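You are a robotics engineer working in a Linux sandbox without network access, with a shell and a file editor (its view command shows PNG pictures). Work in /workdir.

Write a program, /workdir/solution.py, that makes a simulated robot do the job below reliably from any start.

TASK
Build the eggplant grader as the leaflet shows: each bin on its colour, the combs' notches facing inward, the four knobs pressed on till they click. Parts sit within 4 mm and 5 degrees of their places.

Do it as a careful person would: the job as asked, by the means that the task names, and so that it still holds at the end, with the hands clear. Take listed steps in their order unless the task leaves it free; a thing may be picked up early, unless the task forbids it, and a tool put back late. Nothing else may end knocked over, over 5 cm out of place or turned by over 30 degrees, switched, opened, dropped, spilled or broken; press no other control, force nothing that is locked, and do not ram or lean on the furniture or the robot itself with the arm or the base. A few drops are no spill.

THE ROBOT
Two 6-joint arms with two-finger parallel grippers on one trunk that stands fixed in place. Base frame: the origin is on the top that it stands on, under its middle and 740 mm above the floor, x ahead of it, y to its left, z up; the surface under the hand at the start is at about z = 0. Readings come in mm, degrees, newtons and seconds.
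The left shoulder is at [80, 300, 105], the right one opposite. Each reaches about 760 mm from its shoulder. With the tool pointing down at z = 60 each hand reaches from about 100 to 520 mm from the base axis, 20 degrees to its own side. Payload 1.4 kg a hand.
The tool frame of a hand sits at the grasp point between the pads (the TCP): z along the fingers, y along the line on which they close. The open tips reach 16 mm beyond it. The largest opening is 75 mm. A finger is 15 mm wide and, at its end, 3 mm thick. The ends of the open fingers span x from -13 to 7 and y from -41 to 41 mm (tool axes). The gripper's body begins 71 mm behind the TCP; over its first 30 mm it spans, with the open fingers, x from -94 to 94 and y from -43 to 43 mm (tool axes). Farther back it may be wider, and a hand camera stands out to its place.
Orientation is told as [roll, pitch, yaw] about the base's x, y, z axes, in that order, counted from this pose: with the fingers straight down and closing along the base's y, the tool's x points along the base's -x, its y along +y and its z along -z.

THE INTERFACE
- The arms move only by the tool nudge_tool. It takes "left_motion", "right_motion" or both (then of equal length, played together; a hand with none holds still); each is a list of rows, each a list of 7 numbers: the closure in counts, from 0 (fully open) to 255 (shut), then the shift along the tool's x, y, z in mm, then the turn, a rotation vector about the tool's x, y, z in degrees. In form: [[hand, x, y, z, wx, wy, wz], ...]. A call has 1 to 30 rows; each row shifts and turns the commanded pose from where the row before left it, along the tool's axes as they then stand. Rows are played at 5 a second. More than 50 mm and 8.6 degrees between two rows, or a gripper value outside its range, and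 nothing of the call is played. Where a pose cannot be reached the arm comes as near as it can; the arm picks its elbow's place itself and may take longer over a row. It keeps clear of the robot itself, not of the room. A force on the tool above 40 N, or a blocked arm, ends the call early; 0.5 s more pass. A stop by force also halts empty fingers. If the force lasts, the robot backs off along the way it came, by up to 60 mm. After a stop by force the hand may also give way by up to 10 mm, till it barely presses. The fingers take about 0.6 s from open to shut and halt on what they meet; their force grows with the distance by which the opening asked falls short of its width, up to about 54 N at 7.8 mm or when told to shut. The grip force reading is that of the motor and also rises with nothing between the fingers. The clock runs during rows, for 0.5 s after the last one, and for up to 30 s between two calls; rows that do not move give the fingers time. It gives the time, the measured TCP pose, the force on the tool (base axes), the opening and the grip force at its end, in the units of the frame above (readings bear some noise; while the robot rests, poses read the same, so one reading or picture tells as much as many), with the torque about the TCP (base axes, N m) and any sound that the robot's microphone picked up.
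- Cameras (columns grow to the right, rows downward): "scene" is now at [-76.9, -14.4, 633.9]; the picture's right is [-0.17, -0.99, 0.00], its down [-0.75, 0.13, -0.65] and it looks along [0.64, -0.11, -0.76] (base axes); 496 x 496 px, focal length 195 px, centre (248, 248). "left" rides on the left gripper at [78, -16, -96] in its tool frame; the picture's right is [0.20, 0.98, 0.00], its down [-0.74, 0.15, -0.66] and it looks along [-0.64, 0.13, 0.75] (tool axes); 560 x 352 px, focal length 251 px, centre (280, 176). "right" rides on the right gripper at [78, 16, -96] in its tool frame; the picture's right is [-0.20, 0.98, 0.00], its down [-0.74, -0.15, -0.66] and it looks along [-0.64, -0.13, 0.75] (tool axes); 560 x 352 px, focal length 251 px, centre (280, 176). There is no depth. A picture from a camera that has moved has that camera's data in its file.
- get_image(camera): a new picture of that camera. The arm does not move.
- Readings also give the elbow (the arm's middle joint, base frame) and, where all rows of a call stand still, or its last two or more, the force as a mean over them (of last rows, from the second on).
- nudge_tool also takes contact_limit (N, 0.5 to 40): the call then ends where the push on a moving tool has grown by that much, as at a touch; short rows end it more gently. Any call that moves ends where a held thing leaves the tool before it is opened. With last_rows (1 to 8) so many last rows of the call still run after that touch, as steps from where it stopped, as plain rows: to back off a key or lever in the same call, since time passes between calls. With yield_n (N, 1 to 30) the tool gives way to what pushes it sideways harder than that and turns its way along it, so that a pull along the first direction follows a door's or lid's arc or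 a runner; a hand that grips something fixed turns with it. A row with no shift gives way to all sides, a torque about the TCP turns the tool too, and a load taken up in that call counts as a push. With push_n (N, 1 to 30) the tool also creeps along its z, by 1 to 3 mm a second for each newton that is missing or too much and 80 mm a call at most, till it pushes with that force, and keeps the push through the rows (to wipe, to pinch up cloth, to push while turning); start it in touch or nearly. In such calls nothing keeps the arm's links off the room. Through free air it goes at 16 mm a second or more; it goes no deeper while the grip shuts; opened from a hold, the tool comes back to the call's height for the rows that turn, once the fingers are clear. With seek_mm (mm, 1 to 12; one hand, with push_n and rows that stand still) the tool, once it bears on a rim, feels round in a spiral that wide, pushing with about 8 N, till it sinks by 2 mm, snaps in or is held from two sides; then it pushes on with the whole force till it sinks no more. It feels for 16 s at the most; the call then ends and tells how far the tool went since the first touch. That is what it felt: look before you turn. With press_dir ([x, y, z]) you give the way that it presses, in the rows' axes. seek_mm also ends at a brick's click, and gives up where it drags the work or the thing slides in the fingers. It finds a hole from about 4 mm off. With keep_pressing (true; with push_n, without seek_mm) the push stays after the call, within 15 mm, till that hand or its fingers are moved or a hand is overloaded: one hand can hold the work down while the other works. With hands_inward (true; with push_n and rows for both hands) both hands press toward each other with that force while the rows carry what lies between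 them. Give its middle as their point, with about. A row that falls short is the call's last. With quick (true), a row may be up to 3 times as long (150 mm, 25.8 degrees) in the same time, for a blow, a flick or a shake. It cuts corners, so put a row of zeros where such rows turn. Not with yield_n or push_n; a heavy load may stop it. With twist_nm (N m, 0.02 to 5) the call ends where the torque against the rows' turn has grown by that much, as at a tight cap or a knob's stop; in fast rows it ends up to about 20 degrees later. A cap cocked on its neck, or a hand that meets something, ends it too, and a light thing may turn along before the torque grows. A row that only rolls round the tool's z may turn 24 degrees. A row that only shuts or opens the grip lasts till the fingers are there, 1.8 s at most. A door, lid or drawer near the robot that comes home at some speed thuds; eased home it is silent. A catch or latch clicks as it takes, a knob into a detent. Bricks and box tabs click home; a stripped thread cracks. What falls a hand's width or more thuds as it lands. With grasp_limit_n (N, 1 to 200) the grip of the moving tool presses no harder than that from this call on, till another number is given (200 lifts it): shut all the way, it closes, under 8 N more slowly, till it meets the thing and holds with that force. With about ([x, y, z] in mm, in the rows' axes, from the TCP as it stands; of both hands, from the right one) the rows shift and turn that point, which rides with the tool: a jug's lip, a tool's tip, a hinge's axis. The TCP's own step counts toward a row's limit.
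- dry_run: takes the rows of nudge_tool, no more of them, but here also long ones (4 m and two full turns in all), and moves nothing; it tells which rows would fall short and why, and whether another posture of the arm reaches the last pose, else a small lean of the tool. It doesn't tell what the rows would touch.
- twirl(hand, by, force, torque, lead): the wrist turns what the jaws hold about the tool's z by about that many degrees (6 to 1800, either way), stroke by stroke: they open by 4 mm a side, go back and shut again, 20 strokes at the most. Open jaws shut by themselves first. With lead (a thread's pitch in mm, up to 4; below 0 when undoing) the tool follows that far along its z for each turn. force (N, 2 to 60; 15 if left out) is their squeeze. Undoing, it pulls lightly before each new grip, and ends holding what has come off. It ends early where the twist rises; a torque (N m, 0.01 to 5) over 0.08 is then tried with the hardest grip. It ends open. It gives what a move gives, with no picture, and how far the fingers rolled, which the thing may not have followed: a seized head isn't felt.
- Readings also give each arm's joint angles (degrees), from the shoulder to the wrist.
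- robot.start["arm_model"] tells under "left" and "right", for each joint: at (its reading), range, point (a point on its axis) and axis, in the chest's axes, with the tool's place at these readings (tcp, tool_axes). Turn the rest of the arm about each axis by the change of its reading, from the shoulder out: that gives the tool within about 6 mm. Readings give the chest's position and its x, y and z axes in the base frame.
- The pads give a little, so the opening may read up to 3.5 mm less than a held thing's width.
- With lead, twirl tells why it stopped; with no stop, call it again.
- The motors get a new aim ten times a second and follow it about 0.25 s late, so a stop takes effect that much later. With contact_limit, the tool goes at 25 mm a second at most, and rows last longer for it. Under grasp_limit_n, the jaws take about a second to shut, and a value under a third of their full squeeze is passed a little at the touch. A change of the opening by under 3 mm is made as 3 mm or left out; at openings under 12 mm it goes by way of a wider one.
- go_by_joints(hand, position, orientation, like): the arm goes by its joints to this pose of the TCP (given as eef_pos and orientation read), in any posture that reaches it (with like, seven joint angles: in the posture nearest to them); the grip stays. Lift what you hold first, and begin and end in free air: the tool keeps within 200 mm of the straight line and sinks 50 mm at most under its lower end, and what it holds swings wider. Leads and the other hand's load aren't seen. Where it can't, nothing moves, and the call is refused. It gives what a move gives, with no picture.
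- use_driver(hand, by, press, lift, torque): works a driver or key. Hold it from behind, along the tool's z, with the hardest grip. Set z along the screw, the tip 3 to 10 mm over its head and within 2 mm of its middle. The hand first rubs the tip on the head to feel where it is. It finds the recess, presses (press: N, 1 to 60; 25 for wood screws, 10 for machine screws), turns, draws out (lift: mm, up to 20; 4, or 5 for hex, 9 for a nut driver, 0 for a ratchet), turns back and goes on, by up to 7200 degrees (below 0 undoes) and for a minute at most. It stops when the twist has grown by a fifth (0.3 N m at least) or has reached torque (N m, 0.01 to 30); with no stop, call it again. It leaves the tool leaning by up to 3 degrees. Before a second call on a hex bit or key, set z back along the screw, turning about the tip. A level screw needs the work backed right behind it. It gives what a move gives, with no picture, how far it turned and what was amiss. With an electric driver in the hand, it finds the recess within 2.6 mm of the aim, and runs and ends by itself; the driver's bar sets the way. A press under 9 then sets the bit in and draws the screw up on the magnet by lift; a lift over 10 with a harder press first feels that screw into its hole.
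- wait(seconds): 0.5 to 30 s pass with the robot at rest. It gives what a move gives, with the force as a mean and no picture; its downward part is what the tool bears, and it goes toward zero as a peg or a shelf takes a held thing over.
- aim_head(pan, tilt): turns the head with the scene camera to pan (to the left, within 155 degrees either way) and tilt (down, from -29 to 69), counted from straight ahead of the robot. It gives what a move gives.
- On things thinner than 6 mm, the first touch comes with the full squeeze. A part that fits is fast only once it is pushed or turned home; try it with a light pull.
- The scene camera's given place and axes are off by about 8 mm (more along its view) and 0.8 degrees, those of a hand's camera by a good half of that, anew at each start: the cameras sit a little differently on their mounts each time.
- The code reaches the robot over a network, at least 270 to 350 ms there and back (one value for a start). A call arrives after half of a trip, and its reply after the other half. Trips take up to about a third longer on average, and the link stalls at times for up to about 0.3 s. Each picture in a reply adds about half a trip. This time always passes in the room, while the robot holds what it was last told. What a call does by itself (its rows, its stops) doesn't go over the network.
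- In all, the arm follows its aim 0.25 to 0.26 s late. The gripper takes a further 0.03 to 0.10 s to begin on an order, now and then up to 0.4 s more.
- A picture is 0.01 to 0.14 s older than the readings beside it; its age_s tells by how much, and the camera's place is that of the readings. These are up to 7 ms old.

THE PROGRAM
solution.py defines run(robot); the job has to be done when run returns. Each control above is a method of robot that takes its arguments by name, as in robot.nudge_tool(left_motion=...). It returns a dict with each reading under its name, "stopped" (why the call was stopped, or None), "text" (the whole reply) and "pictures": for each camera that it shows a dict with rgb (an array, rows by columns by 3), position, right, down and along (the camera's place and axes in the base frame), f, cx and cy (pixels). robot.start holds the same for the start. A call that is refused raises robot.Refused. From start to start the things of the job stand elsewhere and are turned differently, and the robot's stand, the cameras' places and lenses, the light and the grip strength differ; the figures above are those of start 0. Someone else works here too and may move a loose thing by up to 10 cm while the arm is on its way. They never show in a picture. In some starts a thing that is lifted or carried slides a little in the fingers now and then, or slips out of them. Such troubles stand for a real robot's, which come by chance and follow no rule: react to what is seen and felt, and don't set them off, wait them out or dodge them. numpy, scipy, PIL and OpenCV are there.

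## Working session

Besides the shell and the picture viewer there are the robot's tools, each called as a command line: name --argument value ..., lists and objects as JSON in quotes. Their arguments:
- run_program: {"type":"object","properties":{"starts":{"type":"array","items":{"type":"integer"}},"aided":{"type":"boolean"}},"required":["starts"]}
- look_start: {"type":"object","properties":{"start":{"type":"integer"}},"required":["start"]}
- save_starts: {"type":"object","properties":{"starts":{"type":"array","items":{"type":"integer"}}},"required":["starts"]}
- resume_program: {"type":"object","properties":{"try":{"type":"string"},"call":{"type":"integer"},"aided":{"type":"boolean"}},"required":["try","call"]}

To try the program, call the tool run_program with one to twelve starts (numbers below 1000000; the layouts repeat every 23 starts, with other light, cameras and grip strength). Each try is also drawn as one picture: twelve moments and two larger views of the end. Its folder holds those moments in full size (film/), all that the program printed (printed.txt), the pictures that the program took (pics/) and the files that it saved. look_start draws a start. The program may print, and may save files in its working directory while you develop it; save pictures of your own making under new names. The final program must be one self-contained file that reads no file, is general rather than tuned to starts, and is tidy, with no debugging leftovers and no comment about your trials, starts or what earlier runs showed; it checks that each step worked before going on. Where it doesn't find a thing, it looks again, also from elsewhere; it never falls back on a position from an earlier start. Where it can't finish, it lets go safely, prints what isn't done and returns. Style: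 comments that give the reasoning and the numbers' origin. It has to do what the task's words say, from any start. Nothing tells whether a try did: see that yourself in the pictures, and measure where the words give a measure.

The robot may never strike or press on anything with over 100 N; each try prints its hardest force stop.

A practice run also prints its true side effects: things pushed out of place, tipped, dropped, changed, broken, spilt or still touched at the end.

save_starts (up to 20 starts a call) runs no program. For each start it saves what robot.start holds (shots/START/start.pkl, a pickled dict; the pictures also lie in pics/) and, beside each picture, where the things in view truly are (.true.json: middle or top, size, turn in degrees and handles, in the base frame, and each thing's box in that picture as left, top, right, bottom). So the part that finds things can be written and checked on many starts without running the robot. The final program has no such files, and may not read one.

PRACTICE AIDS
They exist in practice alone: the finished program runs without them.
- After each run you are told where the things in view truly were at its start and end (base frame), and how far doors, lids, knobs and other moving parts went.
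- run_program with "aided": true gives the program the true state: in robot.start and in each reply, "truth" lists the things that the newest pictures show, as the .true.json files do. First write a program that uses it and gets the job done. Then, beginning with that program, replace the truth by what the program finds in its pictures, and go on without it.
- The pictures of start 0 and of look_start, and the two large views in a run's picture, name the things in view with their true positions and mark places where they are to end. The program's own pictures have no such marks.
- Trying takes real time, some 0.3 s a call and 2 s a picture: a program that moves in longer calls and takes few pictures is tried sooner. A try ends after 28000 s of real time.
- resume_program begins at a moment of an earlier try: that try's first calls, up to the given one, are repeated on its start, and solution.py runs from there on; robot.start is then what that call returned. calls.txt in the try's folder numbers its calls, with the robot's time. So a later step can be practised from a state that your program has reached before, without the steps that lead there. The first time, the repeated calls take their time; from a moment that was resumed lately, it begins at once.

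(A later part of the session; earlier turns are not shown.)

```bash
cd /workdir; cat dev/p00*.py 2>/dev/null; cat dev/p25_parts.py dev/p60_world.py
```

```text
# ---------------------------------------------------------------------------
# The robot's body and the parts.  Sizes in mm, measured in close pictures.
# ---------------------------------------------------------------------------

FULL_OPENING = 75.0
TIP = 16.0                   # the fingers end this far beyond the TCP
PINCH = 9.0                  # and hold best this far beyond it


@lru_cache(maxsize=200)
def gripper_shape(opening):
    """Two fins, straight on the camera's side (+x), and the body."""
    shape = Shape()
    for side in (-1, 1):
        def at(x, out, z):
            return np.array([x, side * (opening / 2 + out), z])

        tip_in, tip_out, tip_back = at(6.1, -0.3, 14.5), at(6.1, 2.6, 14.5), at(-5.4, -0.3, 14.5)
        knee_in, knee_out, knee_back = at(6.2, 1.25, -12.2), at(6.2, 7.3, -12.2), at(-32.2, 1.25, -12.2)
        root_in, root_out, root_back = at(6.4, 3.45, -50), at(6.4, 22.8, -50), at(-94, 3.45, -50)
        shape.solid([tip_in, tip_out, tip_back, knee_in, knee_out, knee_back], "robot")
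        shape.solid([knee_in, knee_out, knee_back, root_in, root_out, root_back, at(-94, 3, -42)], "robot")
        shape.box((-94, 7), (root_in[1], root_out[1] + side), (-75, -50), "robot")
        shape.line([root_in, knee_in, tip_in, tip_out, knee_out, 0.1 * knee_out + 0.9 * root_out])
        shape.line([tip_in, tip_back, knee_back])
    shape.box((-94, 12), (-45, 45), (-100, -60), "robot")
    return shape


@lru_cache(maxsize=200)
def hand_balls(hand, opening):
    """Balls (x, y, z, radius; tool axes) that cover the hand.  Points on the fingers come last."""
    side = 1 if hand == "right" else -1
    balls = [(88, 16 * side, -108, 27), (55, 12 * side, -112, 14), (30, 9 * side, -112, 14),
             (5, 6 * side, -112, 14), (-44, 0, -112, 36), (-44, 0, -148, 36), (-84, 0, -102, 22)]
    balls += [(x, y, -75, 26) for x in (-76, -44, -12) for y in (-24, 24)]
    balls += [(x, k * (opening / 2 + out), -60, 15) for x, out in ((-5, 12), (-40, 8), (-80, 2)) for k in (-1, 1)]
    # The fin's edges as (x, outward from the pad, z): closely dotted where it goes between parts
    lower = [(7, 7.5, -12), (6.5, 2.8, TIP), (-6, 2, TIP), (-32, 3, -12), (-15, 6, -12)]
    inner = [(7, 1, -12), (6.5, 0, TIP), (-6, 0, TIP), (-32, 1, -12)]
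    upper = [(7, 12, -22), (7, 23, -50), (-40, 13, -42), (-94, 6, -40), (-60, 4, -28), (-40, 3, -18)]
    fin = np.r_[dotted(lower, 5), dotted(inner, 6), dotted(upper, 14)]
    for k in (-1, 1):
        balls += [(x, k * (opening / 2 + out), z, 0) for x, out, z in fin]
    return np.array(balls, float)


LINK_BALLS = 18              # how many balls link_balls gives; the first 7 reach up to the elbow


def link_balls(points, axes):
    """Balls (..., n, 4) that cover an arm's links, from the foot outward, given its chain."""
    foot, shoulder, elbow, wrist, cross = np.moveaxis(points, -2, 0)[:5]
    bulge = np.cross(unit(wrist - elbow), axes[..., 2, :])      # the forearm is cranked to this side
    motor = -axes[..., 4, :]           # the motor of joint 5 stands out along its axis
    balls = [(foot + 35 * UP, 48), (foot + 100 * UP, 52)]
    balls += [(shoulder + s * (elbow - shoulder), r) for s, r in ((0.2, 38), (0.4, 36), (0.6, 38), (0.8, 44), (1, 52))]
    balls += [(elbow + s * (wrist - elbow) + h * bulge, r) for s, h, r in
              ((0.08, 45, 54), (0.25, 48, 50), (0.4, 38, 38), (0.55, 28, 36), (0.7, 19, 36), (0.85, 10, 40), (1, 0, 44))]
    balls += [((cross + wrist) / 2, 38), (cross, 38), (cross + 68 * motor, 42), ((cross + wrist) / 2 + 50 * motor, 38)]
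    return np.stack([np.concatenate([p, np.full_like(p[..., :1], r)], -1) for p, r in balls], -2)


def stand_shape():
    """The head's pole, which leans back, and the plates that the arms stand on."""
    shape = Shape()
    shape.box((-35, 65), (-50, 50), (0, 30), "robot")
    shape.solid(np.r_[box_corners((-20, 45), (-32, 32), [30]), box_corners((-200, -130), (-32, 32), [450])], "robot")
    for x, y, _ in ARM_AXIS.values():
        shape.box((x - 40, x + 40), (y - 104, y + 104), (0, 10), "robot")
    return shape


# The base's own axes: x from the yellow end to the blue end, y away from the labels.
# Every part has 1 mm of play to each side in its place.
BOARD = 12.0                 # top of the board
RIB_HEIGHT = 5.0             # of the ribs around the bins
RAIL_TOP = 32.0
CELLS = {"yellow": -91.05, "orange": -30.35, "red": 30.35, "blue": 91.05}
SLOT = 139.2                 # x of each comb's middle


def base_shape():
    shape = Shape()
    shape.block((-163, 163), (-114, 114), (0, BOARD), "wood")
    shape.rectangle((-163, 163), (-114, 114), 0)
    shape.mark((-163, 163), (-114, 114), (6,), "wood", 7, 4)
    for colour, x in CELLS.items():
        for half, y in ((24.1, (-68.3, 68.3)), (27.1, (-110.1, -86.1))):
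            shape.box((x - half, x + half), y, (BOARD, BOARD + 0.2), colour)
            shape.rectangle((x - half, x + half), y, BOARD + 0.2)
        shape.mark((x - 24, x + 24), (-110, 68), (BOARD,), colour, 9, 2)
    for x in (-60.7, 0, 60.7):
        shape.box((x - 1.5, x + 1.5), (-75.3, 75.3), (BOARD, BOARD + RIB_HEIGHT), "wood")
    for side in (-1, 1):
        shape.box((-122, 122), (side * 76.3, side * 82.3), (BOARD, BOARD + RIB_HEIGHT), "wood")
        x = side * SLOT
        for k in (-1, 1):
            shape.block((x + k * 9.3, x + k * 15.0), (-80, 80), (BOARD, RAIL_TOP), "wood")
            shape.block((x - 11.4, x + 11.4), (k * 105.3, k * 112), (BOARD, RAIL_TOP), "wood")
    return shape


BIN_HEIGHT = 40.0
BIN_RIM = (28.1, 75.4)       # half sizes at the rim and at the foot
BIN_FOOT = (25.5, 72.5)


def bin_shape(colour):
    shape = Shape()
    levels = [(*BIN_RIM, BIN_HEIGHT), (*BIN_FOOT, 0)]
    shape.box((-BIN_FOOT[0], BIN_FOOT[0]), (-BIN_FOOT[1], BIN_FOOT[1]), (0, 4), colour)
    for side in (-1, 1):
        walls = [(inward, end) for inward in (0, 1.3) for end in (-1, 1)]
        shape.solid([(side * (x - t), k * (y - 2), z) for x, y, z in levels for t, k in walls], colour)
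        shape.solid([(k * (x - 2), side * (y - t), z) for x, y, z in levels for t, k in walls], colour)
        for x, y, z in levels:         # the corners are rounded
            wall = 1.3 * side * (z > 0)
            shape.rims.append(((side * x, 6 - y, z), (side * x, y - 6, z), (wall, 0, 0)))
            shape.rims.append(((6 - x, side * y, z), (x - 6, side * y, z), (0, wall, 0)))
    shape.mark((-27, 27), (-74, 74), (4, 20, 36), colour, 7, 4)
    return shape


# A comb's own axes: y along it, x to the side on which its pockets are open.
COMB_TOP = {"green": 105.2, "white": 80.6}
POCKETS = {"green": (-46.1, -15.4, 15.4, 46.1), "white": (-76.0, -25.2, 25.2, 76.0)}
POCKET_DEPTH = 12.4
POCKET_BACK = -4.75
PIN = 94.4                   # y of the pins, and of the keeper bar's holes
PIN_LENGTH = 23.0


def comb_shape(colour):
    shape = Shape()
    top, floor = COMB_TOP[colour], COMB_TOP[colour] - POCKET_DEPTH
    shape.box((-8, 8), (-104, 104), (0, floor), colour)
    shape.box((-8, POCKET_BACK), (-104, 104), (floor, top), colour)
    shape.line([(8, -104, top), (-8, -104, top), (-8, 104, top), (8, 104, top)])
    shape.uprights((-8, 8), (-104, 104), (0, top))
    shape.rectangle((-8, 8), (-104, 104), 0)
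    cuts = [-104] + [y + k * 6.5 for y in POCKETS[colour] for k in (-1, 1)] + [104]
    for a, b in zip(cuts[::2], cuts[1::2]):
        shape.box((POCKET_BACK, 8), (a, b), (floor, top), colour)
        shape.line([(8, a, top), (8, b, top)])
    for a, b in zip(cuts[1::2], cuts[2::2]):
        shape.line([(8, a, top), (POCKET_BACK, a, top), (POCKET_BACK, b, top), (8, b, top),
                    (8, b, floor), (8, a, floor)], closed=True)
    for y in (-PIN, PIN):
        shape.post(0, y, (top, top + PIN_LENGTH), 2.7, "steel")
    # The white comb's sides can be as grey as the table; only its top stands out.
    shape.mark((-8, 8), (-104, 104), (top - 2,) if colour == "white" else (top - 40, top - 3), colour, 6, 4)
    if colour == "green":
        shape.marks += [(colour, (12, top - 3), (0, k * 96, 0), (0, k * 112, 0)) for k in (-1, 1, -1, 1)]
    return shape


HOLDER_FLOOR = 8.0


def holder_shape():
    shape = Shape()
    shape.block((-50, 50), (-90, 90), (0, HOLDER_FLOOR), "brown")
    for side in (-1, 1):
        for x in ((-46, -36.5), (-17.5, 17.5), (36.5, 46)):
            shape.box(x, (side * 62, side * 76), (HOLDER_FLOOR, 22), "brown")
    shape.mark((-50, 50), (-90, 90), (HOLDER_FLOOR,), "black", 6, 2)
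    return shape


ROD_HALF = 143.0             # a rod lies along its own y
ROD_RADIUS = 5.0
RACK_SLOTS = (-46.2, -15.4, 15.4, 46.2)
RACK_HEIGHT = 18.0           # of the rods' axes


def rod_shape():
    shape = Shape()
    ends = [ring((0, 0, y), ROD_RADIUS)[:, [0, 2, 1]] for y in (-ROD_HALF, ROD_HALF)]
    shape.solid(np.concatenate(ends), "steel")
    shape.rounds.append((np.array([0, -ROD_HALF, 0]), np.array([0, ROD_HALF, 0]), ROD_RADIUS))
    for end in ends:
        shape.line(end, closed=True)
    shape.mark((-5, 5), (-ROD_HALF, ROD_HALF), (0,), "steel", 7, 4)
    return shape


def rack_shape():
    shape = Shape()
    shape.block((-11, 11), (-84.4, 84.4), (0, 4.5), "brown")
    width, floor, top = (-61.3, 61.3), RACK_HEIGHT - ROD_RADIUS, 17.5
    cuts = np.sort(np.r_[width, np.add.outer(RACK_SLOTS, (-5.6, 5.6)).ravel()])
    for y in ((-98.2, -84.4), (84.4, 98.2)):
        shape.box(width, y, (0, floor), "brown")
        shape.rectangle(width, y, 0)
        shape.uprights(width, y, (0, top))
        shape.rectangle(width, y, top)
        for x in zip(cuts[::2], cuts[1::2]):
            shape.box(x, y, (floor, top), "brown")
    return shape


KEEPER_HEIGHT = 13.8


def keeper_shape():
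    shape = Shape()
    shape.block((-8, 8), (-104, 104), (0, KEEPER_HEIGHT), "black")
    shape.rectangle((-8, 8), (-104, 104), 0)
    for y in (-PIN, PIN):              # a hole looks like a darker disc
        shape.solid(np.r_[ring((0, y, KEEPER_HEIGHT), 3.55), ring((0, y, KEEPER_HEIGHT + 0.1), 3.55)], "robot")
        shape.line(ring((0, y, KEEPER_HEIGHT), 3.55), closed=True)
    shape.mark((-8, 8), (-104, 104), (4, 11), "black", 6, 4)
    return shape


KNOB_RADIUS = 9.35
KNOB_HEIGHT = 18.0
KNOB_SHOULDER = 15.8         # where its chamfer begins


def knob_shape():
    shape = Shape()
    shape.post(0, 0, (0, KNOB_SHOULDER), KNOB_RADIUS, "red")
    shape.solid(np.r_[ring((0, 0, KNOB_SHOULDER), KNOB_RADIUS), ring((0, 0, KNOB_HEIGHT), 7)], "red")
    for z in (0, KNOB_SHOULDER):
        shape.line(ring((0, 0, z), 1.02 * KNOB_RADIUS, 12), closed=True)
    shape.marks = [("red", (5, 13), 3 * p, 16 * p) for p in ring((0, 0, 0), 1, 8)]
    return shape


def leaflet_shape():
    """A sheet of 420 x 300 on a wedge of 60 degrees; the origin is the middle of its lower edge."""
    def at(y, up):
        return np.array([0.5 * up, y, 0.866 * up])

    shape = Shape()
    shape.solid([p for y in (-210, 210) for p in (at(y, 0), at(y, 300), (150, y, 0))], "white")
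    shape.line([at(-210, 120), at(-210, 0), at(210, 0), at(210, 120)])
    pairs = [(at(y, 12), (-12, y, 0)) for y in np.linspace(-190, 190, 6)]
    pairs += [(at(k * 196, up), at(k * 224, up)) for up in (12, 25) for k in (-1, 1)]
    # Its eight drawings tell it from the foot of a wall.
    pairs += [(at(y, up + 55), at(y, up)) for y in (-152, -50, 50, 152) for up in (55, 183)]
    shape.marks = [("white", (0,), *pair) for pair in pairs]
    return shape


# ---------------------------------------------------------------------------
# The world: looking at things and finding them
# ---------------------------------------------------------------------------

TABLE_AREA = ((0, 760), (-720, 580))       # where things are searched for
FARTHEST = 650.0                           # from an arm's axis: beyond that no hand gets down to the table
FOUND_SCORE = 0.42                         # of a search; a plain view scores 0.7 and more
GOOD_SHARE = 0.55                          # of a thing's edges; a plain view shows 0.7 and more
CLOSE_VIEW = 0.6                           # pixels a mm
ASTRAY = spread(3, 3, 3, 2)                # how far off its seat a part lies that has caught on the rim


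class World:
    def __init__(self, robot):
        self.robot = robot
        self.belief = Belief()
        self.head = Head(self.belief, robot.start)
        self.arms = [Arm(robot, self.belief, hand, self.note) for hand in HANDS]
        self.things = []
        self.at_work = []                  # the things that the step under way depends on
        self.decoys = []                   # (name, place) of what looked like a thing but was not
        self.clicks = 0                    # how many have been heard
        self.stand = stand_shape()
        self.random = np.random.default_rng(0)

    def add(self, *args, **options):
        self.things.append(Thing(self.belief, *args, **options))
        return self.things[-1]

    def note(self, reply):
        self.clicks += bool(re.search("heard.*(snap|click)", reply["text"]))
        for arm in self.arms:
            arm.note(reply)

    def other(self, arm):
        return self.arms[arm is self.arms[0]]

    def known(self):
        return [thing for thing in self.things if thing.found()]

    def family(self, thing):
        return [thing] + [t for child in self.things if child.parent is thing for t in self.family(child)]

    def save(self):
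        return self.belief.x.copy(), self.belief.P.copy(), [(t.parent, t.anchor, t.viewpoints) for t in self.things]

    def restore(self, saved):
        self.belief.x, self.belief.P = saved[0].copy(), saved[1].copy()
        for thing, state in zip(self.things, saved[2]):
            thing.parent, thing.anchor, thing.viewpoints = state

    # --- what a camera should see

    def _owners(self):
        return self.known() + self.arms

    def _shapes(self):
        return [t.shape for t in self.known()] + [gripper_shape(arm.opening()) for arm in self.arms] + [self.stand]

    def _poses(self):
        return np.array([owner.pose() for owner in self._owners()] + [np.eye(4)])

    def _blinds(self, eye):
        """The balls of the arms (up to the hands' bodies) that hide things from a camera, in its axes."""
        balls = np.concatenate([arm.balls()[:LINK_BALLS + 7 * (arm is not eye)] for arm in self.arms])
        balls[:, :3] = apply(inv(eye.camera()), balls[:, :3])
        return balls[np.linalg.norm(balls[:, :3], axis=1) > balls[:, 3] + 10]

    def numbers(self, things):
        owners = self._owners()
        return [owners.index(t) for t in things]

    def outline(self, eye, things):
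        return Outline(eye.picture, list(zip(self._shapes(), inv(eye.camera()) @ self._poses())),
                       self.numbers(things), self._blinds(eye))

    def magnification(self, eye, T):
        """Pixels a mm for a thing at T."""
        return eye.picture.f / np.linalg.norm(eye.camera()[:3, 3] - T[:3, 3])

    def _viewpoint(self, eye, thing):
        return (inv(thing.pose()) @ eye.camera())[:3, 3]

    def _novelty(self, eye, thing):
        """Pictures from the same side err alike, so each further one is worth less."""
        here = self._viewpoint(eye, thing)
        return 1 / (1 + sum(np.linalg.norm(here - there) < 25 for there in thing.viewpoints[-12:])) ** 0.8

    # --- measuring

    def snap(self, eye):
        eye.note_picture(Picture(self.robot.get_image(camera=eye.name)["pictures"][eye.name]))

    def measure(self, eye, things, blur=12.0, guess=None):
        """Fit things to the eye's picture and believe it.  Gives support(things), as of a Fit.

        guess(place, size) may tell where the fit begins; place(w) is the first thing's pose in the camera.
        """
        belief, wanted, poses = self.belief, self.numbers(things), self._poses()
        moving = list(things) + [eye] * (eye in self.arms)

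        def place(x):
            poses[self.numbers(moving)] = [owner.pose(x) for owner in moving]
            return inv(eye.camera(x)) @ poses

        before = place(belief.x)
        D = belief.directions(lambda x: np.concatenate([difference(*pair) for pair in
                                                        zip(place(x)[wanted], before[wanted])]), uses(eye, *things))
        w = guess(lambda v: place(belief.x + D @ v)[wanted[0]], D.shape[1]) if guess else np.zeros(D.shape[1])
        worth = np.zeros(len(poses))
        worth[wanted] = [1.0 if thing is eye else self._novelty(eye, thing) for thing in things]
        fit = Fit(eye.picture, self._shapes(), worth, self._blinds(eye), lambda v: place(belief.x + D @ v), w, blur)
        belief.take(D, fit.w, fit.cov)
        return lambda some=things: fit.support(self.numbers(some))

    def best_of(self, attempts, least, enough=0.85):
        """Make attempts, each from the present belief, and keep the one that gives the most.

        Gives that much.  If it is no more than least, the belief stays as it was.
        """
        saved = best = self.save()
        most = 0.0
        for attempt in attempts:
            value = attempt()
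            if value > max(most, least):
                best = self.save()
            most = max(most, value)
            self.restore(saved)
            if most > enough:
                break
        self.restore(best)
        return most

    def sight_fingers(self, arm):
        """Learn from the fingers in a picture how the hand's camera sits on its mount."""
        def attempt():
            return self.measure(arm, [arm], 8.0, lambda _, size: 0.9 * self.random.normal(size=size))()[1]

        self.snap(arm)
        return self.best_of([attempt] * 8, GOOD_SHARE) > GOOD_SHARE

    def align(self, eye, thing):
        """Measure a thing that may lie far from where the picture should show it.  Gives its share."""
        def attempt():
            count, share = self.measure(eye, family, 6.0, lambda place, size: best_guess(
                eye.picture, self._marks(thing), place, size, self.random))()
            return share * (count >= 10)

        family = self.family(thing)
        return self.best_of([attempt] * 3, GOOD_SHARE, 0.7)

    def look(self, eye):
        self.snap(eye)
        self.study(eye)

    def study(self, eye):
        """Learn from the eye's picture about all things in it, and notice those that have moved."""
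        known = self.known()
        if not known:
            return
        counts = np.bincount(self.outline(eye, known).body, minlength=len(known))
        for thing in known:
            thing.seen = False
        things = [t for t, count in zip(known, counts) if count >= 10]
        if not things:
            return
        saved = self.save()
        support = self.measure(eye, things)
        if support()[1] < GOOD_SHARE:              # perhaps it is the camera that is elsewhere
            first = self.save()
            self.restore(saved)
            eye.shake(4)
            shaken, second = self.save(), self.measure(eye, things)
            if second()[1] > support()[1] + 0.1:
                support, saved = second, shaken
            else:
                self.restore(first)
        shares = {t: support([t]) for t in things}
        doubtful = [t for t in things if shares[t][1] < GOOD_SHARE]
        if doubtful:
            self.restore(saved)
            if len(doubtful) < len(things):
                self.measure(eye, [t for t in things if t not in doubtful])
        for thing in things:
            count, share = shares[thing]
            close = self.magnification(eye, thing.pose()) > CLOSE_VIEW
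            if thing in doubtful and thing in self.at_work and count >= 10 and close:
                share = self._look_closer(eye, thing)
            thing.seen = share > 0.45 and count >= 10
            thing.missed = share < 0.3 and count >= 20 and close or thing.missed and not thing.seen
            if thing.seen:
                thing.viewpoints.append(self._viewpoint(eye, thing))

    def _look_closer(self, eye, thing):
        """Try whether a thing has slipped or been moved.  Gives the share of its edges found."""
        def loosened(what, unsure):
            what.loosen(unsure)
            return self.measure(eye, self.family(what))()[1] - 0.12

        def searched():
            return self.find(eye, root, reach=150) - 0.15

        root = thing.root()
        attempts = [lambda: self.measure(eye, [thing])()[1]]
        if thing.parent:
            attempts.append(lambda: loosened(thing, 5 * SLIP if thing.parent in self.arms else spread(4, 3, 2, 2)))
        if not root.parent:
            attempts += [lambda: loosened(root, spread(5, 0, 0, 3)), searched]
        return self.best_of(attempts, 0.4, GOOD_SHARE)

    # --- searching

    def _marks(self, thing):
        """The marks of a thing and of what lies on it, in its axes."""
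        marks = [(paint, heights, *np.array(pair, float)) for paint, heights, *pair in thing.shape.marks]
        return marks + [(paint, heights, *apply(child.relative(), pair)) for child in self.things
                        if child.parent is thing for paint, heights, *pair in self._marks(child)]

    def _hidden(self, eye, family):
        """Gives hidden(paint, height): the pixels where other things may hide or mimic such a mark."""
        picture, to_camera = eye.picture, inv(eye.camera())
        robot = np.zeros((picture.height, picture.width), np.uint8)
        for ball in self._blinds(eye):
            if ball[2] > ball[3] / 2:
                cv2.fillConvexPoly(robot, picture.silhouette(ball[:3] + ball[3] * BALL_CORNERS), 1)
        owners = self.known() + [None] * 3
        solids = [(owner, paint, apply(T, corners))
                  for owner, shape, T in zip(owners, self._shapes(), self._poses()) if owner not in family
                  for corners, paint in zip(shape.corners, shape.paints)]

        def hidden(paint, height):
            mask = robot.copy()
            for owner, other, corners in solids:
                if owner is None or TONE[other] == TONE[PAINT[paint]] or corners[:, 2].max() > height + 15:
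                    seen = apply(to_camera, corners)
                    if seen[:, 2].max() > 10:
                        cv2.fillConvexPoly(mask, picture.silhouette(seen), 1)
            return cv2.dilate(mask, np.ones((5, 5), np.uint8)) > 0

        return hidden

    def candidates(self, eye, thing, reach=None):
        """Search the eye's picture for a thing on the table, with what lies on it: [(score, pose)]."""
        height = -thing.shape.low[2]
        marks = [(paint, heights, on + height * UP, beside + height * UP) for paint, heights, on, beside in self._marks(thing)]
        area = [(c - reach, c + reach) for c in thing.pose()[:2, 3]] if reach else TABLE_AREA
        peaks = search(eye.picture, eye.camera(), marks, self._hidden(eye, self.family(thing)), area,
                       thing.grain, thing.period)

        def doubt(x, y):
            return 0.2 * sum(name == thing.name and np.hypot(x - at[0], y - at[1]) < 40 for name, at in self.decoys)

        return [(score - doubt(x, y), flat(x, y, yaw, height)) for score, x, y, yaw in peaks
                if min(np.hypot(x - axis[0], y - axis[1]) for axis in ARM_AXIS.values()) < FARTHEST]

    def find(self, eye, thing, reach=None, least=0.5):
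        """Search for a thing, and believe the best place.  Gives the share of its edges there, or 0.

        A place is rated by the mean of that share and the search's score, which has to exceed least.
        """
        def attempt(score, T):
            thing.put(None, T, spread(15, 0.1, 0.05, 6))
            blur = max(2.0, 1.5 * thing.grain * self.magnification(eye, T))
            count, share = self.measure(eye, self.family(thing), blur)()
            rating = (score + share) / 2 * (count >= 8 and share > 0.5)
            shares[rating] = share
            return rating

        shares = {}
        peaks = [peak for peak in self.candidates(eye, thing, reach) if peak[0] > max(FOUND_SCORE, 2 * least - 0.9)]
        rating = self.best_of([partial(attempt, *peak) for peak in peaks], least, 0.8)
        if rating <= least:
            return 0.0
        thing.seen, thing.missed = True, False
        return shares[rating]

    def verify(self, eye, thing):
        """Whether the eye's picture shows a thing well and whole enough to be sure of it, at or near its place."""
        family = self.family(thing)
        ends = apply(inv(eye.camera()) @ thing.pose(), thing.shape.hull()[::2])
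        if self.magnification(eye, thing.pose()) < CLOSE_VIEW or eye.picture.inside(eye.picture.project(ends)).mean() < 0.5:
            return False

        def as_believed():
            count, share = self.measure(eye, family)()
            return share * (count >= 10)

        attempts = [as_believed, lambda: self.find(eye, thing, reach=80) - 0.03]
        return self.best_of(attempts, thing.proof, max(thing.proof, 0.75)) > thing.proof

    def verdict(self, eye, part, seat):
        """What the eye's picture tells of a part that is believed in its seat: 1 for, -1 against, 0 too little.

        It is against if the part's edges are not there, or fit clearly better outside the seat.
        """
        def loose(guess):
            part.loosen(ASTRAY)
            return self.measure(eye, [part], 5.0 if guess else 12.0, guess)()[1]

        def anywhere(_, size):
            return 0.8 * self.random.normal(size=size)

        if self.magnification(eye, part.pose()) < CLOSE_VIEW or len(self.outline(eye, [part]).body) < 45:
            return 0
        saved = self.save()
        seated = self.measure(eye, [part], 4.0)()[1]
        self.restore(saved)
        best = self.best_of([partial(loose, guess) for guess in (None, anywhere, anywhere)], seated + 0.12)
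        fits = seat.holds(part.pose())
        self.restore(saved)
        return -1 if not fits or max(seated, best) < 0.35 else int(max(seated, best) > GOOD_SHARE)
```

```bash
cd /workdir; cat dev/p80_survey.py dev/p85_fitter.py
```

```text
# ---------------------------------------------------------------------------
# Getting about, and finding out where everything is
# ---------------------------------------------------------------------------

def parked(arm, outward):
    """The rest pose, swung outward by so many degrees."""
    return np.r_[outward * np.sign(ARM_AXIS[arm.name][1]), REST[1:]]


class Scout:
    """Moves the arms through free air and looks for things."""

    def __init__(self, world, planner):
        self.world, self.planner = world, planner
        self.swings = cycle((65, -25, 30))

    def floor(self):
        """Height up to which things may stand that are not yet found, or that someone has moved."""
        return max([35.0] + [t.shape.high[2] + 10 for t in self.world.things if not t.found()])

    def travel(self, arm, goal):
        for _ in range(4):
            corners = self.planner.route(arm, goal, self.floor()) or self._with_room(arm, goal)
            if not corners:
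                raise Mishap(f"no free way for the {arm.name} arm")
            if arm.run_through(corners):
                return
        raise Mishap(f"the {arm.name} arm is blocked")

    def _with_room(self, arm, goal):
        """The route to a goal after the other arm has made way, or None."""
        other, route = self.world.other(arm), partial(self.planner.route, floor=self.floor())
        for outward in () if other.held else (0, 35, 70):
            with other.imagined_at(parked(other, outward)):
                helps = route(arm, goal)
            aside = helps and route(other, parked(other, outward))
            if aside and other.run_through(aside):
                return route(arm, goal)
        return None

    def rest(self, arm):
        if np.abs(arm.joints() - REST)[1:].max() > 4 and not self.visit(arm, [parked(arm, a) for a in (0, 35, 70)]):
            raise Mishap(f"the {arm.name} arm cannot be drawn in")

    def swing(self, outward):
        """Swing both arms outward at rest, where they are too high up to meet anything."""
        for arm in self.world.arms:
            self.rest(arm)
        for arm in self.world.arms:
            arm.run_through([parked(arm, outward)])

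    def visit(self, arm, views):
        """Go to the first of these views that there is a way to; false if there is none."""
        for q in views[:4]:
            with suppress(Mishap):
                self.travel(arm, q)
                return True
        return False

    def find_missing(self, eye, least):
        """Search the eye's picture for all that is not yet found; true if nothing is missing then."""
        world = self.world
        for thing in world.things:
            if not thing.parent and not thing.found():
                world.find(eye, thing, least=least)
        return len(world.known()) == len(world.things)

    def overview(self, least):
        """Look over the table with the scene camera, with the arms swung this way and that."""
        for _ in range(3):
            self.swing(next(self.swings))
            self.world.look(self.world.head)
            if self.find_missing(self.world.head, least):
                break
        self.swing(0)

    def tune(self, arm, base):
        """Learn how the camera sits on the hand, and from looks at the base how the arm errs."""
        world, planner = self.world, self.planner
        for opening in (FULL_OPENING, 15, 45):
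            arm.open_to(opening)
            world.sight_fingers(arm)
        good = 0
        for _ in range(6):
            # At first the hand may be some centimetres from where it is read.
            target, floor = base.pose()[:3, 3], max(self.floor(), 110 if good else 150)
            if good:
                views = planner.views(arm, target, (300, 420), floor=floor)
                views = views[np.argsort(-np.linalg.norm(views[:8] - arm.joints(), axis=1))]
            else:
                views = planner.best_views(arm, [target], (300, 420), base, [((0, 0, 0), None)], floor=floor)
            if self.visit(arm, views):
                world.snap(arm)
                good += world.align(arm, base) > GOOD_SHARE
            if good == 3:
                return self.rest(arm)
        raise Mishap(f"the {arm.name} hand's camera does not show the base")

    def nearest_first(self, point):
        return sorted(self.world.arms, key=lambda arm: np.linalg.norm(ARM_AXIS[arm.name] - point))

    def look_at(self, point, thing=None, arms=None):
        """Take a picture of a point on the table, or a thing there, from close by.  Gives the arm used."""
        for arm in arms or self.nearest_first(point):
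            self.rest(self.world.other(arm))
            floor = max(self.floor(), 60)
            if thing:
                ends = [(end, None) for end in (thing.shape.low, thing.shape.high)]
                views = self.planner.best_views(arm, [point], (200, 340), thing, ends, floor=floor)
            else:
                views = sorted(self.planner.views(arm, point, (200, 340), floor=floor)[:12],
                               key=lambda q: np.linalg.norm((fk(arm.name, q) @ arm.lens())[:2, 3] - point[:2]))
            if self.visit(arm, views):
                self.world.look(arm)
                return arm
        return None

    def confirm(self, thing):
        """Check from close by what was found from afar; forget it if it is not there."""
        world = self.world
        for _ in range(2):
            family = world.family(thing)
            main = family[len(family) // 2]
            arm = self.look_at(apply(main.pose(), (main.shape.low + main.shape.high) / 2), main)
            if not arm:
                continue
            for other in world.known():
                if not other.parent and not other.confirmed:
                    other.confirmed = world.verify(arm, other)
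            self.find_missing(arm, 0.7)
            if thing.confirmed:
                return
        thing.forget()
        world.decoys.append((thing.name, thing.last_place))

    def find_again(self, thing):
        """Look for a thing that seems to be gone: once more at its place, then around it, then everywhere."""
        if thing.found():
            self.world.at_work = [thing]
            self.look_at(apply(thing.pose(), thing.shape.hull()).mean(0), thing)
            if not thing.missed:
                return
        if thing.root().missed:
            thing = thing.root()
        thing.forget()
        for arm in self.nearest_first(thing.last_place):
            if self.look_at(thing.last_place, arms=[arm]) and self.find_missing(arm, 0.62):
                break
        else:
            self.overview(0.6)
        self.survey()

    def survey(self):
        """Find everything that is not yet found, and confirm it.  The longer that takes, the less will do."""
        world = self.world
        spots = [np.array([x, y, 0.0]) for y in (-480, 330, -220, 60) for x in (200, 480)]
        searches = 0
        for _ in range(5 * len(spots) + len(world.things)):
            doubtful = [t for t in world.known() if not t.parent and not t.confirmed]
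            if doubtful:
                self.confirm(doubtful[0])
                continue
            if len(world.known()) == len(world.things):
                return
            searches += 1
            least = max(0.66 - 0.015 * searches, 0.5)
            if searches % 5 == 0:
                self.overview(least)
            else:
                spots = spots[1:] + spots[:1]
                arm = self.look_at(spots[-1])
                if arm:
                    self.find_missing(arm, least)
        raise Mishap("not found: " + ", ".join(t.name for t in world.things if not t.found()))


# ---------------------------------------------------------------------------
# Picking a part up and putting it into its seat
# ---------------------------------------------------------------------------

class Fitter:
    def __init__(self, world, planner, scout):
        self.world, self.planner, self.scout = world, planner, scout

    def install(self, part, seat):
        """Bring a part to its seat, by way of the table if it has to be taken anew."""
        banned, move = [], None
        for _ in range(10):
            try:
                self.free_hands()
                for thing in (seat.parent.root(), part):
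                    if thing.missed or not thing.found():
                        self.scout.find_again(thing)
                move = self.planner.move(part, seat, banned)
                if not move:
                    part.root().confirmed = False
                    self.scout.survey()
                    raise Mishap(f"no way to take the {part.name} to its place")
                if self.pick(part, move):
                    self.put(part, move.arm, move.seat)
                if seat.part:
                    return
            except Mishap as mishap:
                print(f"{mishap}; trying anew")
                banned += [(move.arm, move.grasp)] if move else []
        raise Mishap(f"the {part.name} is not in its place")

    def inspect(self, seats, votes=None):
        """Look the seats over till the pictures agree, and empty those whose part is not in place.

        votes: what earlier pictures told of each.  Where a click was heard, that tells it better than any.
        """
        def undecided(seat):
            return abs(sum(votes[seat])) < (2 if -1 in votes[seat] else 1)

        votes = {seat: (votes or {}).get(seat, []) for seat in seats if not seat.clicks}
        self.world.at_work = [seat.parent.root() for seat in seats[:1]]
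        for seat in list(votes) * 3:
            eye = undecided(seat) and self.scout.look_at(apply(seat.pose(), seat.part.shape.hull()).mean(0), seat.part)
            for other in filter(undecided, votes) if eye else ():
                votes[other].append(self.world.verdict(eye, other.part, other))
        for seat in votes:
            if sum(votes[seat]) < 0:
                print(f"the {seat.part.name} is not in its place")
                seat.part.loosen(ASTRAY)
                seat.part = None
            else:
                seat.part.missed = False

    def free_hands(self):
        """Put down on the table what a hand still holds, or note that it is gone."""
        for arm in self.world.arms:
            part = arm.held
            if part and arm.gripping():
                arm.lift = part.grips.weight
                arm.go(self.planner.way_out(arm, arm.pose(), 25), step=5, free=False)
                spot = self.planner.put_down_spot(arm)
                if not spot:
                    raise Mishap(f"no room to put the {part.name} down")
                self.put(part, arm, spot)
            elif part:
                part.attach(None)
                part.missed, arm.held, arm.lift = True, None, 0.0
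                arm.open_to(part.grips.wide)
                arm.go(self.planner.way_out(arm, arm.pose(), 25), free=False)

    def pick(self, part, move):
        """Take a part and lift it.  False if it turned out to lie elsewhere."""
        world, scout, arm, grips = self.world, self.scout, move.arm, part.grips
        world.at_work = [part]
        scout.rest(world.other(arm))
        arm.open_to(grips.wide)
        planned = part.pose()
        scout.travel(arm, arm.solve(backed(planned @ move.grasp)))
        for back in (22, 8):
            world.look(arm)
            shift, angle = gap(part.pose(), planned)
            if part.missed or shift > 12 or angle > 6 and part.period > 1:
                return False
            arm.go(backed(part.pose() @ move.grasp, back), step=6)
        if arm.settle(part.pose() @ move.grasp, 1.0) > 4:
            arm.go(backed(arm.pose()), step=6, free=False)
            raise Mishap(f"the hand does not get to the {part.name}")
        arm.open_to(0)
        if not max(grips.width - 5, 0.8) < arm.width < grips.width + 2:
            arm.open_to(grips.wide)
            part.loosen(spread(4, 0, 0, 4))
            arm.go(backed(arm.pose()), step=6)
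            raise Mishap(f"the fingers missed the {part.name}")
        self._take_hold(arm, part, move)
        arm.lift = grips.weight
        arm.go(self.planner.way_out(arm, arm.pose(), 30), step=6, free=False)
        world.look(arm)
        return True

    def _take_hold(self, arm, part, move):
        """Believe that the part goes with the hand, squared up between the pads."""
        part.attach(arm, inv(move.alike))
        arm.held, arm.held_width, grasp = part, arm.width, move.alike @ move.grasp
        part.loosen([0.5, 3, 0.5, 2, 0.7, 2])

        def off(x):
            T = part.relative(x) @ grasp
            return np.r_[apply(T, PINCH * UP)[1] / 0.3, T[[0, 2], 1] / np.radians(0.7)]

        self.world.belief.require(off, part.block)

    def _tool_for(self, part, seat, miss):
        return seat.missed_by(miss) @ inv(part.relative())

    def _post_watcher(self, arm, part, seat):
        """Bring the other hand's camera to where it best shows what the arm's own cannot."""
        watcher, planner = self.world.other(arm), self.planner
        now, sunk = arm.joints(), seat.stages()[0].sunk
        home = self._tool_for(part, seat, 0 * sunk)
        busy = [arm.balls()]
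        for T in (home, backed(home)):
            with arm.imagined_at(np.where(np.isnan(arm.solve(T)), now, arm.solve(T))):
                busy.append(arm.balls())
        ends = apply(seat.pose(), seat.points()) + (seat.depth if len(seat.ends) == 1 else 0) * UP
        size = np.ptp(ends, axis=0).max()
        watcher.open_to(15)
        with arm.imagined_at(arm.solve(self._tool_for(part, seat, sunk + 3 * UP))):
            views = planner.best_views(watcher, [ends.mean(0), ends[0], ends[-1]], (135 + 0.2 * size, 260 + 0.4 * size),
                                       part, seat.ends, arm, others=np.concatenate(busy))
        if not self.scout.visit(watcher, views):
            return []
        # The end that shows better goes in first.
        blur = planner.blur(watcher, part, seat.ends)[:, 0, 0]
        seat.ends = [seat.ends[k] for k in np.argsort(blur)]
        return [watcher]

    def put(self, part, arm, seat):
        world = self.world
        world.at_work = [part] + seat.takers()
        clicks = world.clicks
        for _ in range(3):
            eyes = self._approach(part, arm, seat)
            if self._insert(part, arm, seat, eyes[0]) and self._seat(part, arm, seat):
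                break
            arm.go(self.planner.way_out(arm, arm.pose(), seat.depth + 15), step=5, free=False)
            part.loosen(2 * SLIP)
        else:
            raise Mishap(f"the {part.name} does not go into its place")
        if seat.clicks and world.clicks == clicks:
            self._press(part, arm, seat)
        self._let_go(part, arm, seat)
        for eye in eyes[::-1]:
            world.look(eye)
        votes = [world.verdict(eye, part, seat) for eye in eyes if seat.parent and not seat.clicks]
        arm.go(self.planner.way_out(arm, arm.pose(), 0), free=False)
        if seat.parent:
            seat.part = part
            self.inspect([seat], {seat: votes})

    def _approach(self, part, arm, seat):
        """Bring the part close over its seat.  Gives the cameras that watch it, the better one first."""
        world = self.world
        above = self._tool_for(part, seat, seat.stages()[0].hover[:1] * [0, 0, 1])
        self.scout.travel(arm, arm.solve(self.planner.way_out(arm, above, 16)))
        world.look(arm)
        eyes = ([] if seat.roomy else self._post_watcher(arm, part, seat)) + [arm]
        for eye in eyes[:-1]:
            world.look(eye)
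        arm.go(self._tool_for(part, seat, seat.stages()[0].hover + 6 * UP), step=5)
        for eye in eyes[::-1]:
            world.look(eye)
        return eyes

    def _insert(self, part, arm, seat, eye):
        """Get each end of the part into its opening; false if that fails.

        The wrist is too soft to slide a part about on a rim, so one that lands there is lifted and aimed anew.
        """
        stages = seat.stages()
        hunts = [Hunt(stage.window) for stage in stages]
        end = 0
        for _ in range(9):
            stage, aside = stages[end], np.zeros((len(seat.ends), 3))
            aside[end:, :2] = hunts[end].aim()
            if end and seat.slide:
                arm.go(self._tool_for(part, seat, stage.hover + aside), step=2.5, free=False)
            else:
                self._hover(part, arm, seat, end, stage.hover + aside, eye)
            # The arm gives about 1 mm to the newton, so these few millimetres press only lightly.
            arm.go(self._tool_for(part, seat, stage.sunk + aside), step=2.5, free=False)
            self._touched(part, seat)
            self.world.look(eye)
            if part.missed:
                return False
            done = seat.ends_in(part.pose())
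            if done == len(seat.ends):
                return True
            done = min(done, len(stages) - 1)
            if done == end:
                hunts[end].failed((seat.miss(part.pose()) - stage.hover)[end, :2])
            end = done
        return False

    def _hover(self, part, arm, seat, end, miss, eye):
        """Hold one end right over its opening.  Friction stops the joints a little differently each time."""
        looked = False
        for count in range(14):
            off = (seat.miss(part.pose()) - miss)[end]
            if max(np.hypot(*off[:2] / seat.window), abs(off[2]) / 3) > 0.4 + 0.03 * count:
                arm.go(self._tool_for(part, seat, miss), step=4)
                looked = False
            elif looked or not seat.parent:
                return
            else:
                self.world.look(eye)
                looked = True

    def _touched(self, part, seat):
        part.loosen(PIVOT)
        for taker in seat.takers():
            taker.loosen(taker.give)

    def _seat(self, part, arm, seat):
        """Lower the part all the way, in the middle of its play.  False if the hand stays too high for that.

        An end on a rim would keep the part's middle up by half the depth, however it turns in the fingers.
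        """
        arm.go(self._tool_for(part, seat, np.zeros((1, 3))), step=3, free=False)
        if np.abs(seat.miss(part.pose())).max() > 1.5:
            arm.go(self._tool_for(part, seat, 2.5 * UP[None]), step=3)
        arm.lift = 0.0
        arm.go(self._tool_for(part, seat, np.zeros((1, 3))), step=3, free=False)
        if seat.miss(part.pose())[:, 2].mean() < max(0.38 * seat.depth, 3.8):
            return True
        arm.lift = part.grips.weight
        return False

    def _press(self, part, arm, seat):
        """Press ever harder till it clicks.  Friction takes a sixth, so the last step stays under the stop at 40 N."""
        clicks, home = self.world.clicks, self._tool_for(part, seat, np.zeros((1, 3)))
        for force in (16, 22, 28, 34, 39, 43):
            arm.lift = -force
            if not arm.go(home, free=False) or self.world.clicks > clicks:
                break
        arm.lift = 0.0
        arm.go(home, free=False)
        if self.world.clicks == clicks:
            raise Mishap(f"the {part.name} does not click")

    def _let_go(self, part, arm, seat):
        arm.held = None
        arm.open_to(part.grips.loose)
        self._touched(part, seat)
        part.attach(seat.parent)
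        part.loosen(spread(1.0, 1.5, 2.0, 0.5))          # it settles as the fingers open
        part.rests_at(raised(seat.relative(), -seat.drop), seat.window[0])
        arm.go(backed(arm.pose(), 30), step=6)
```

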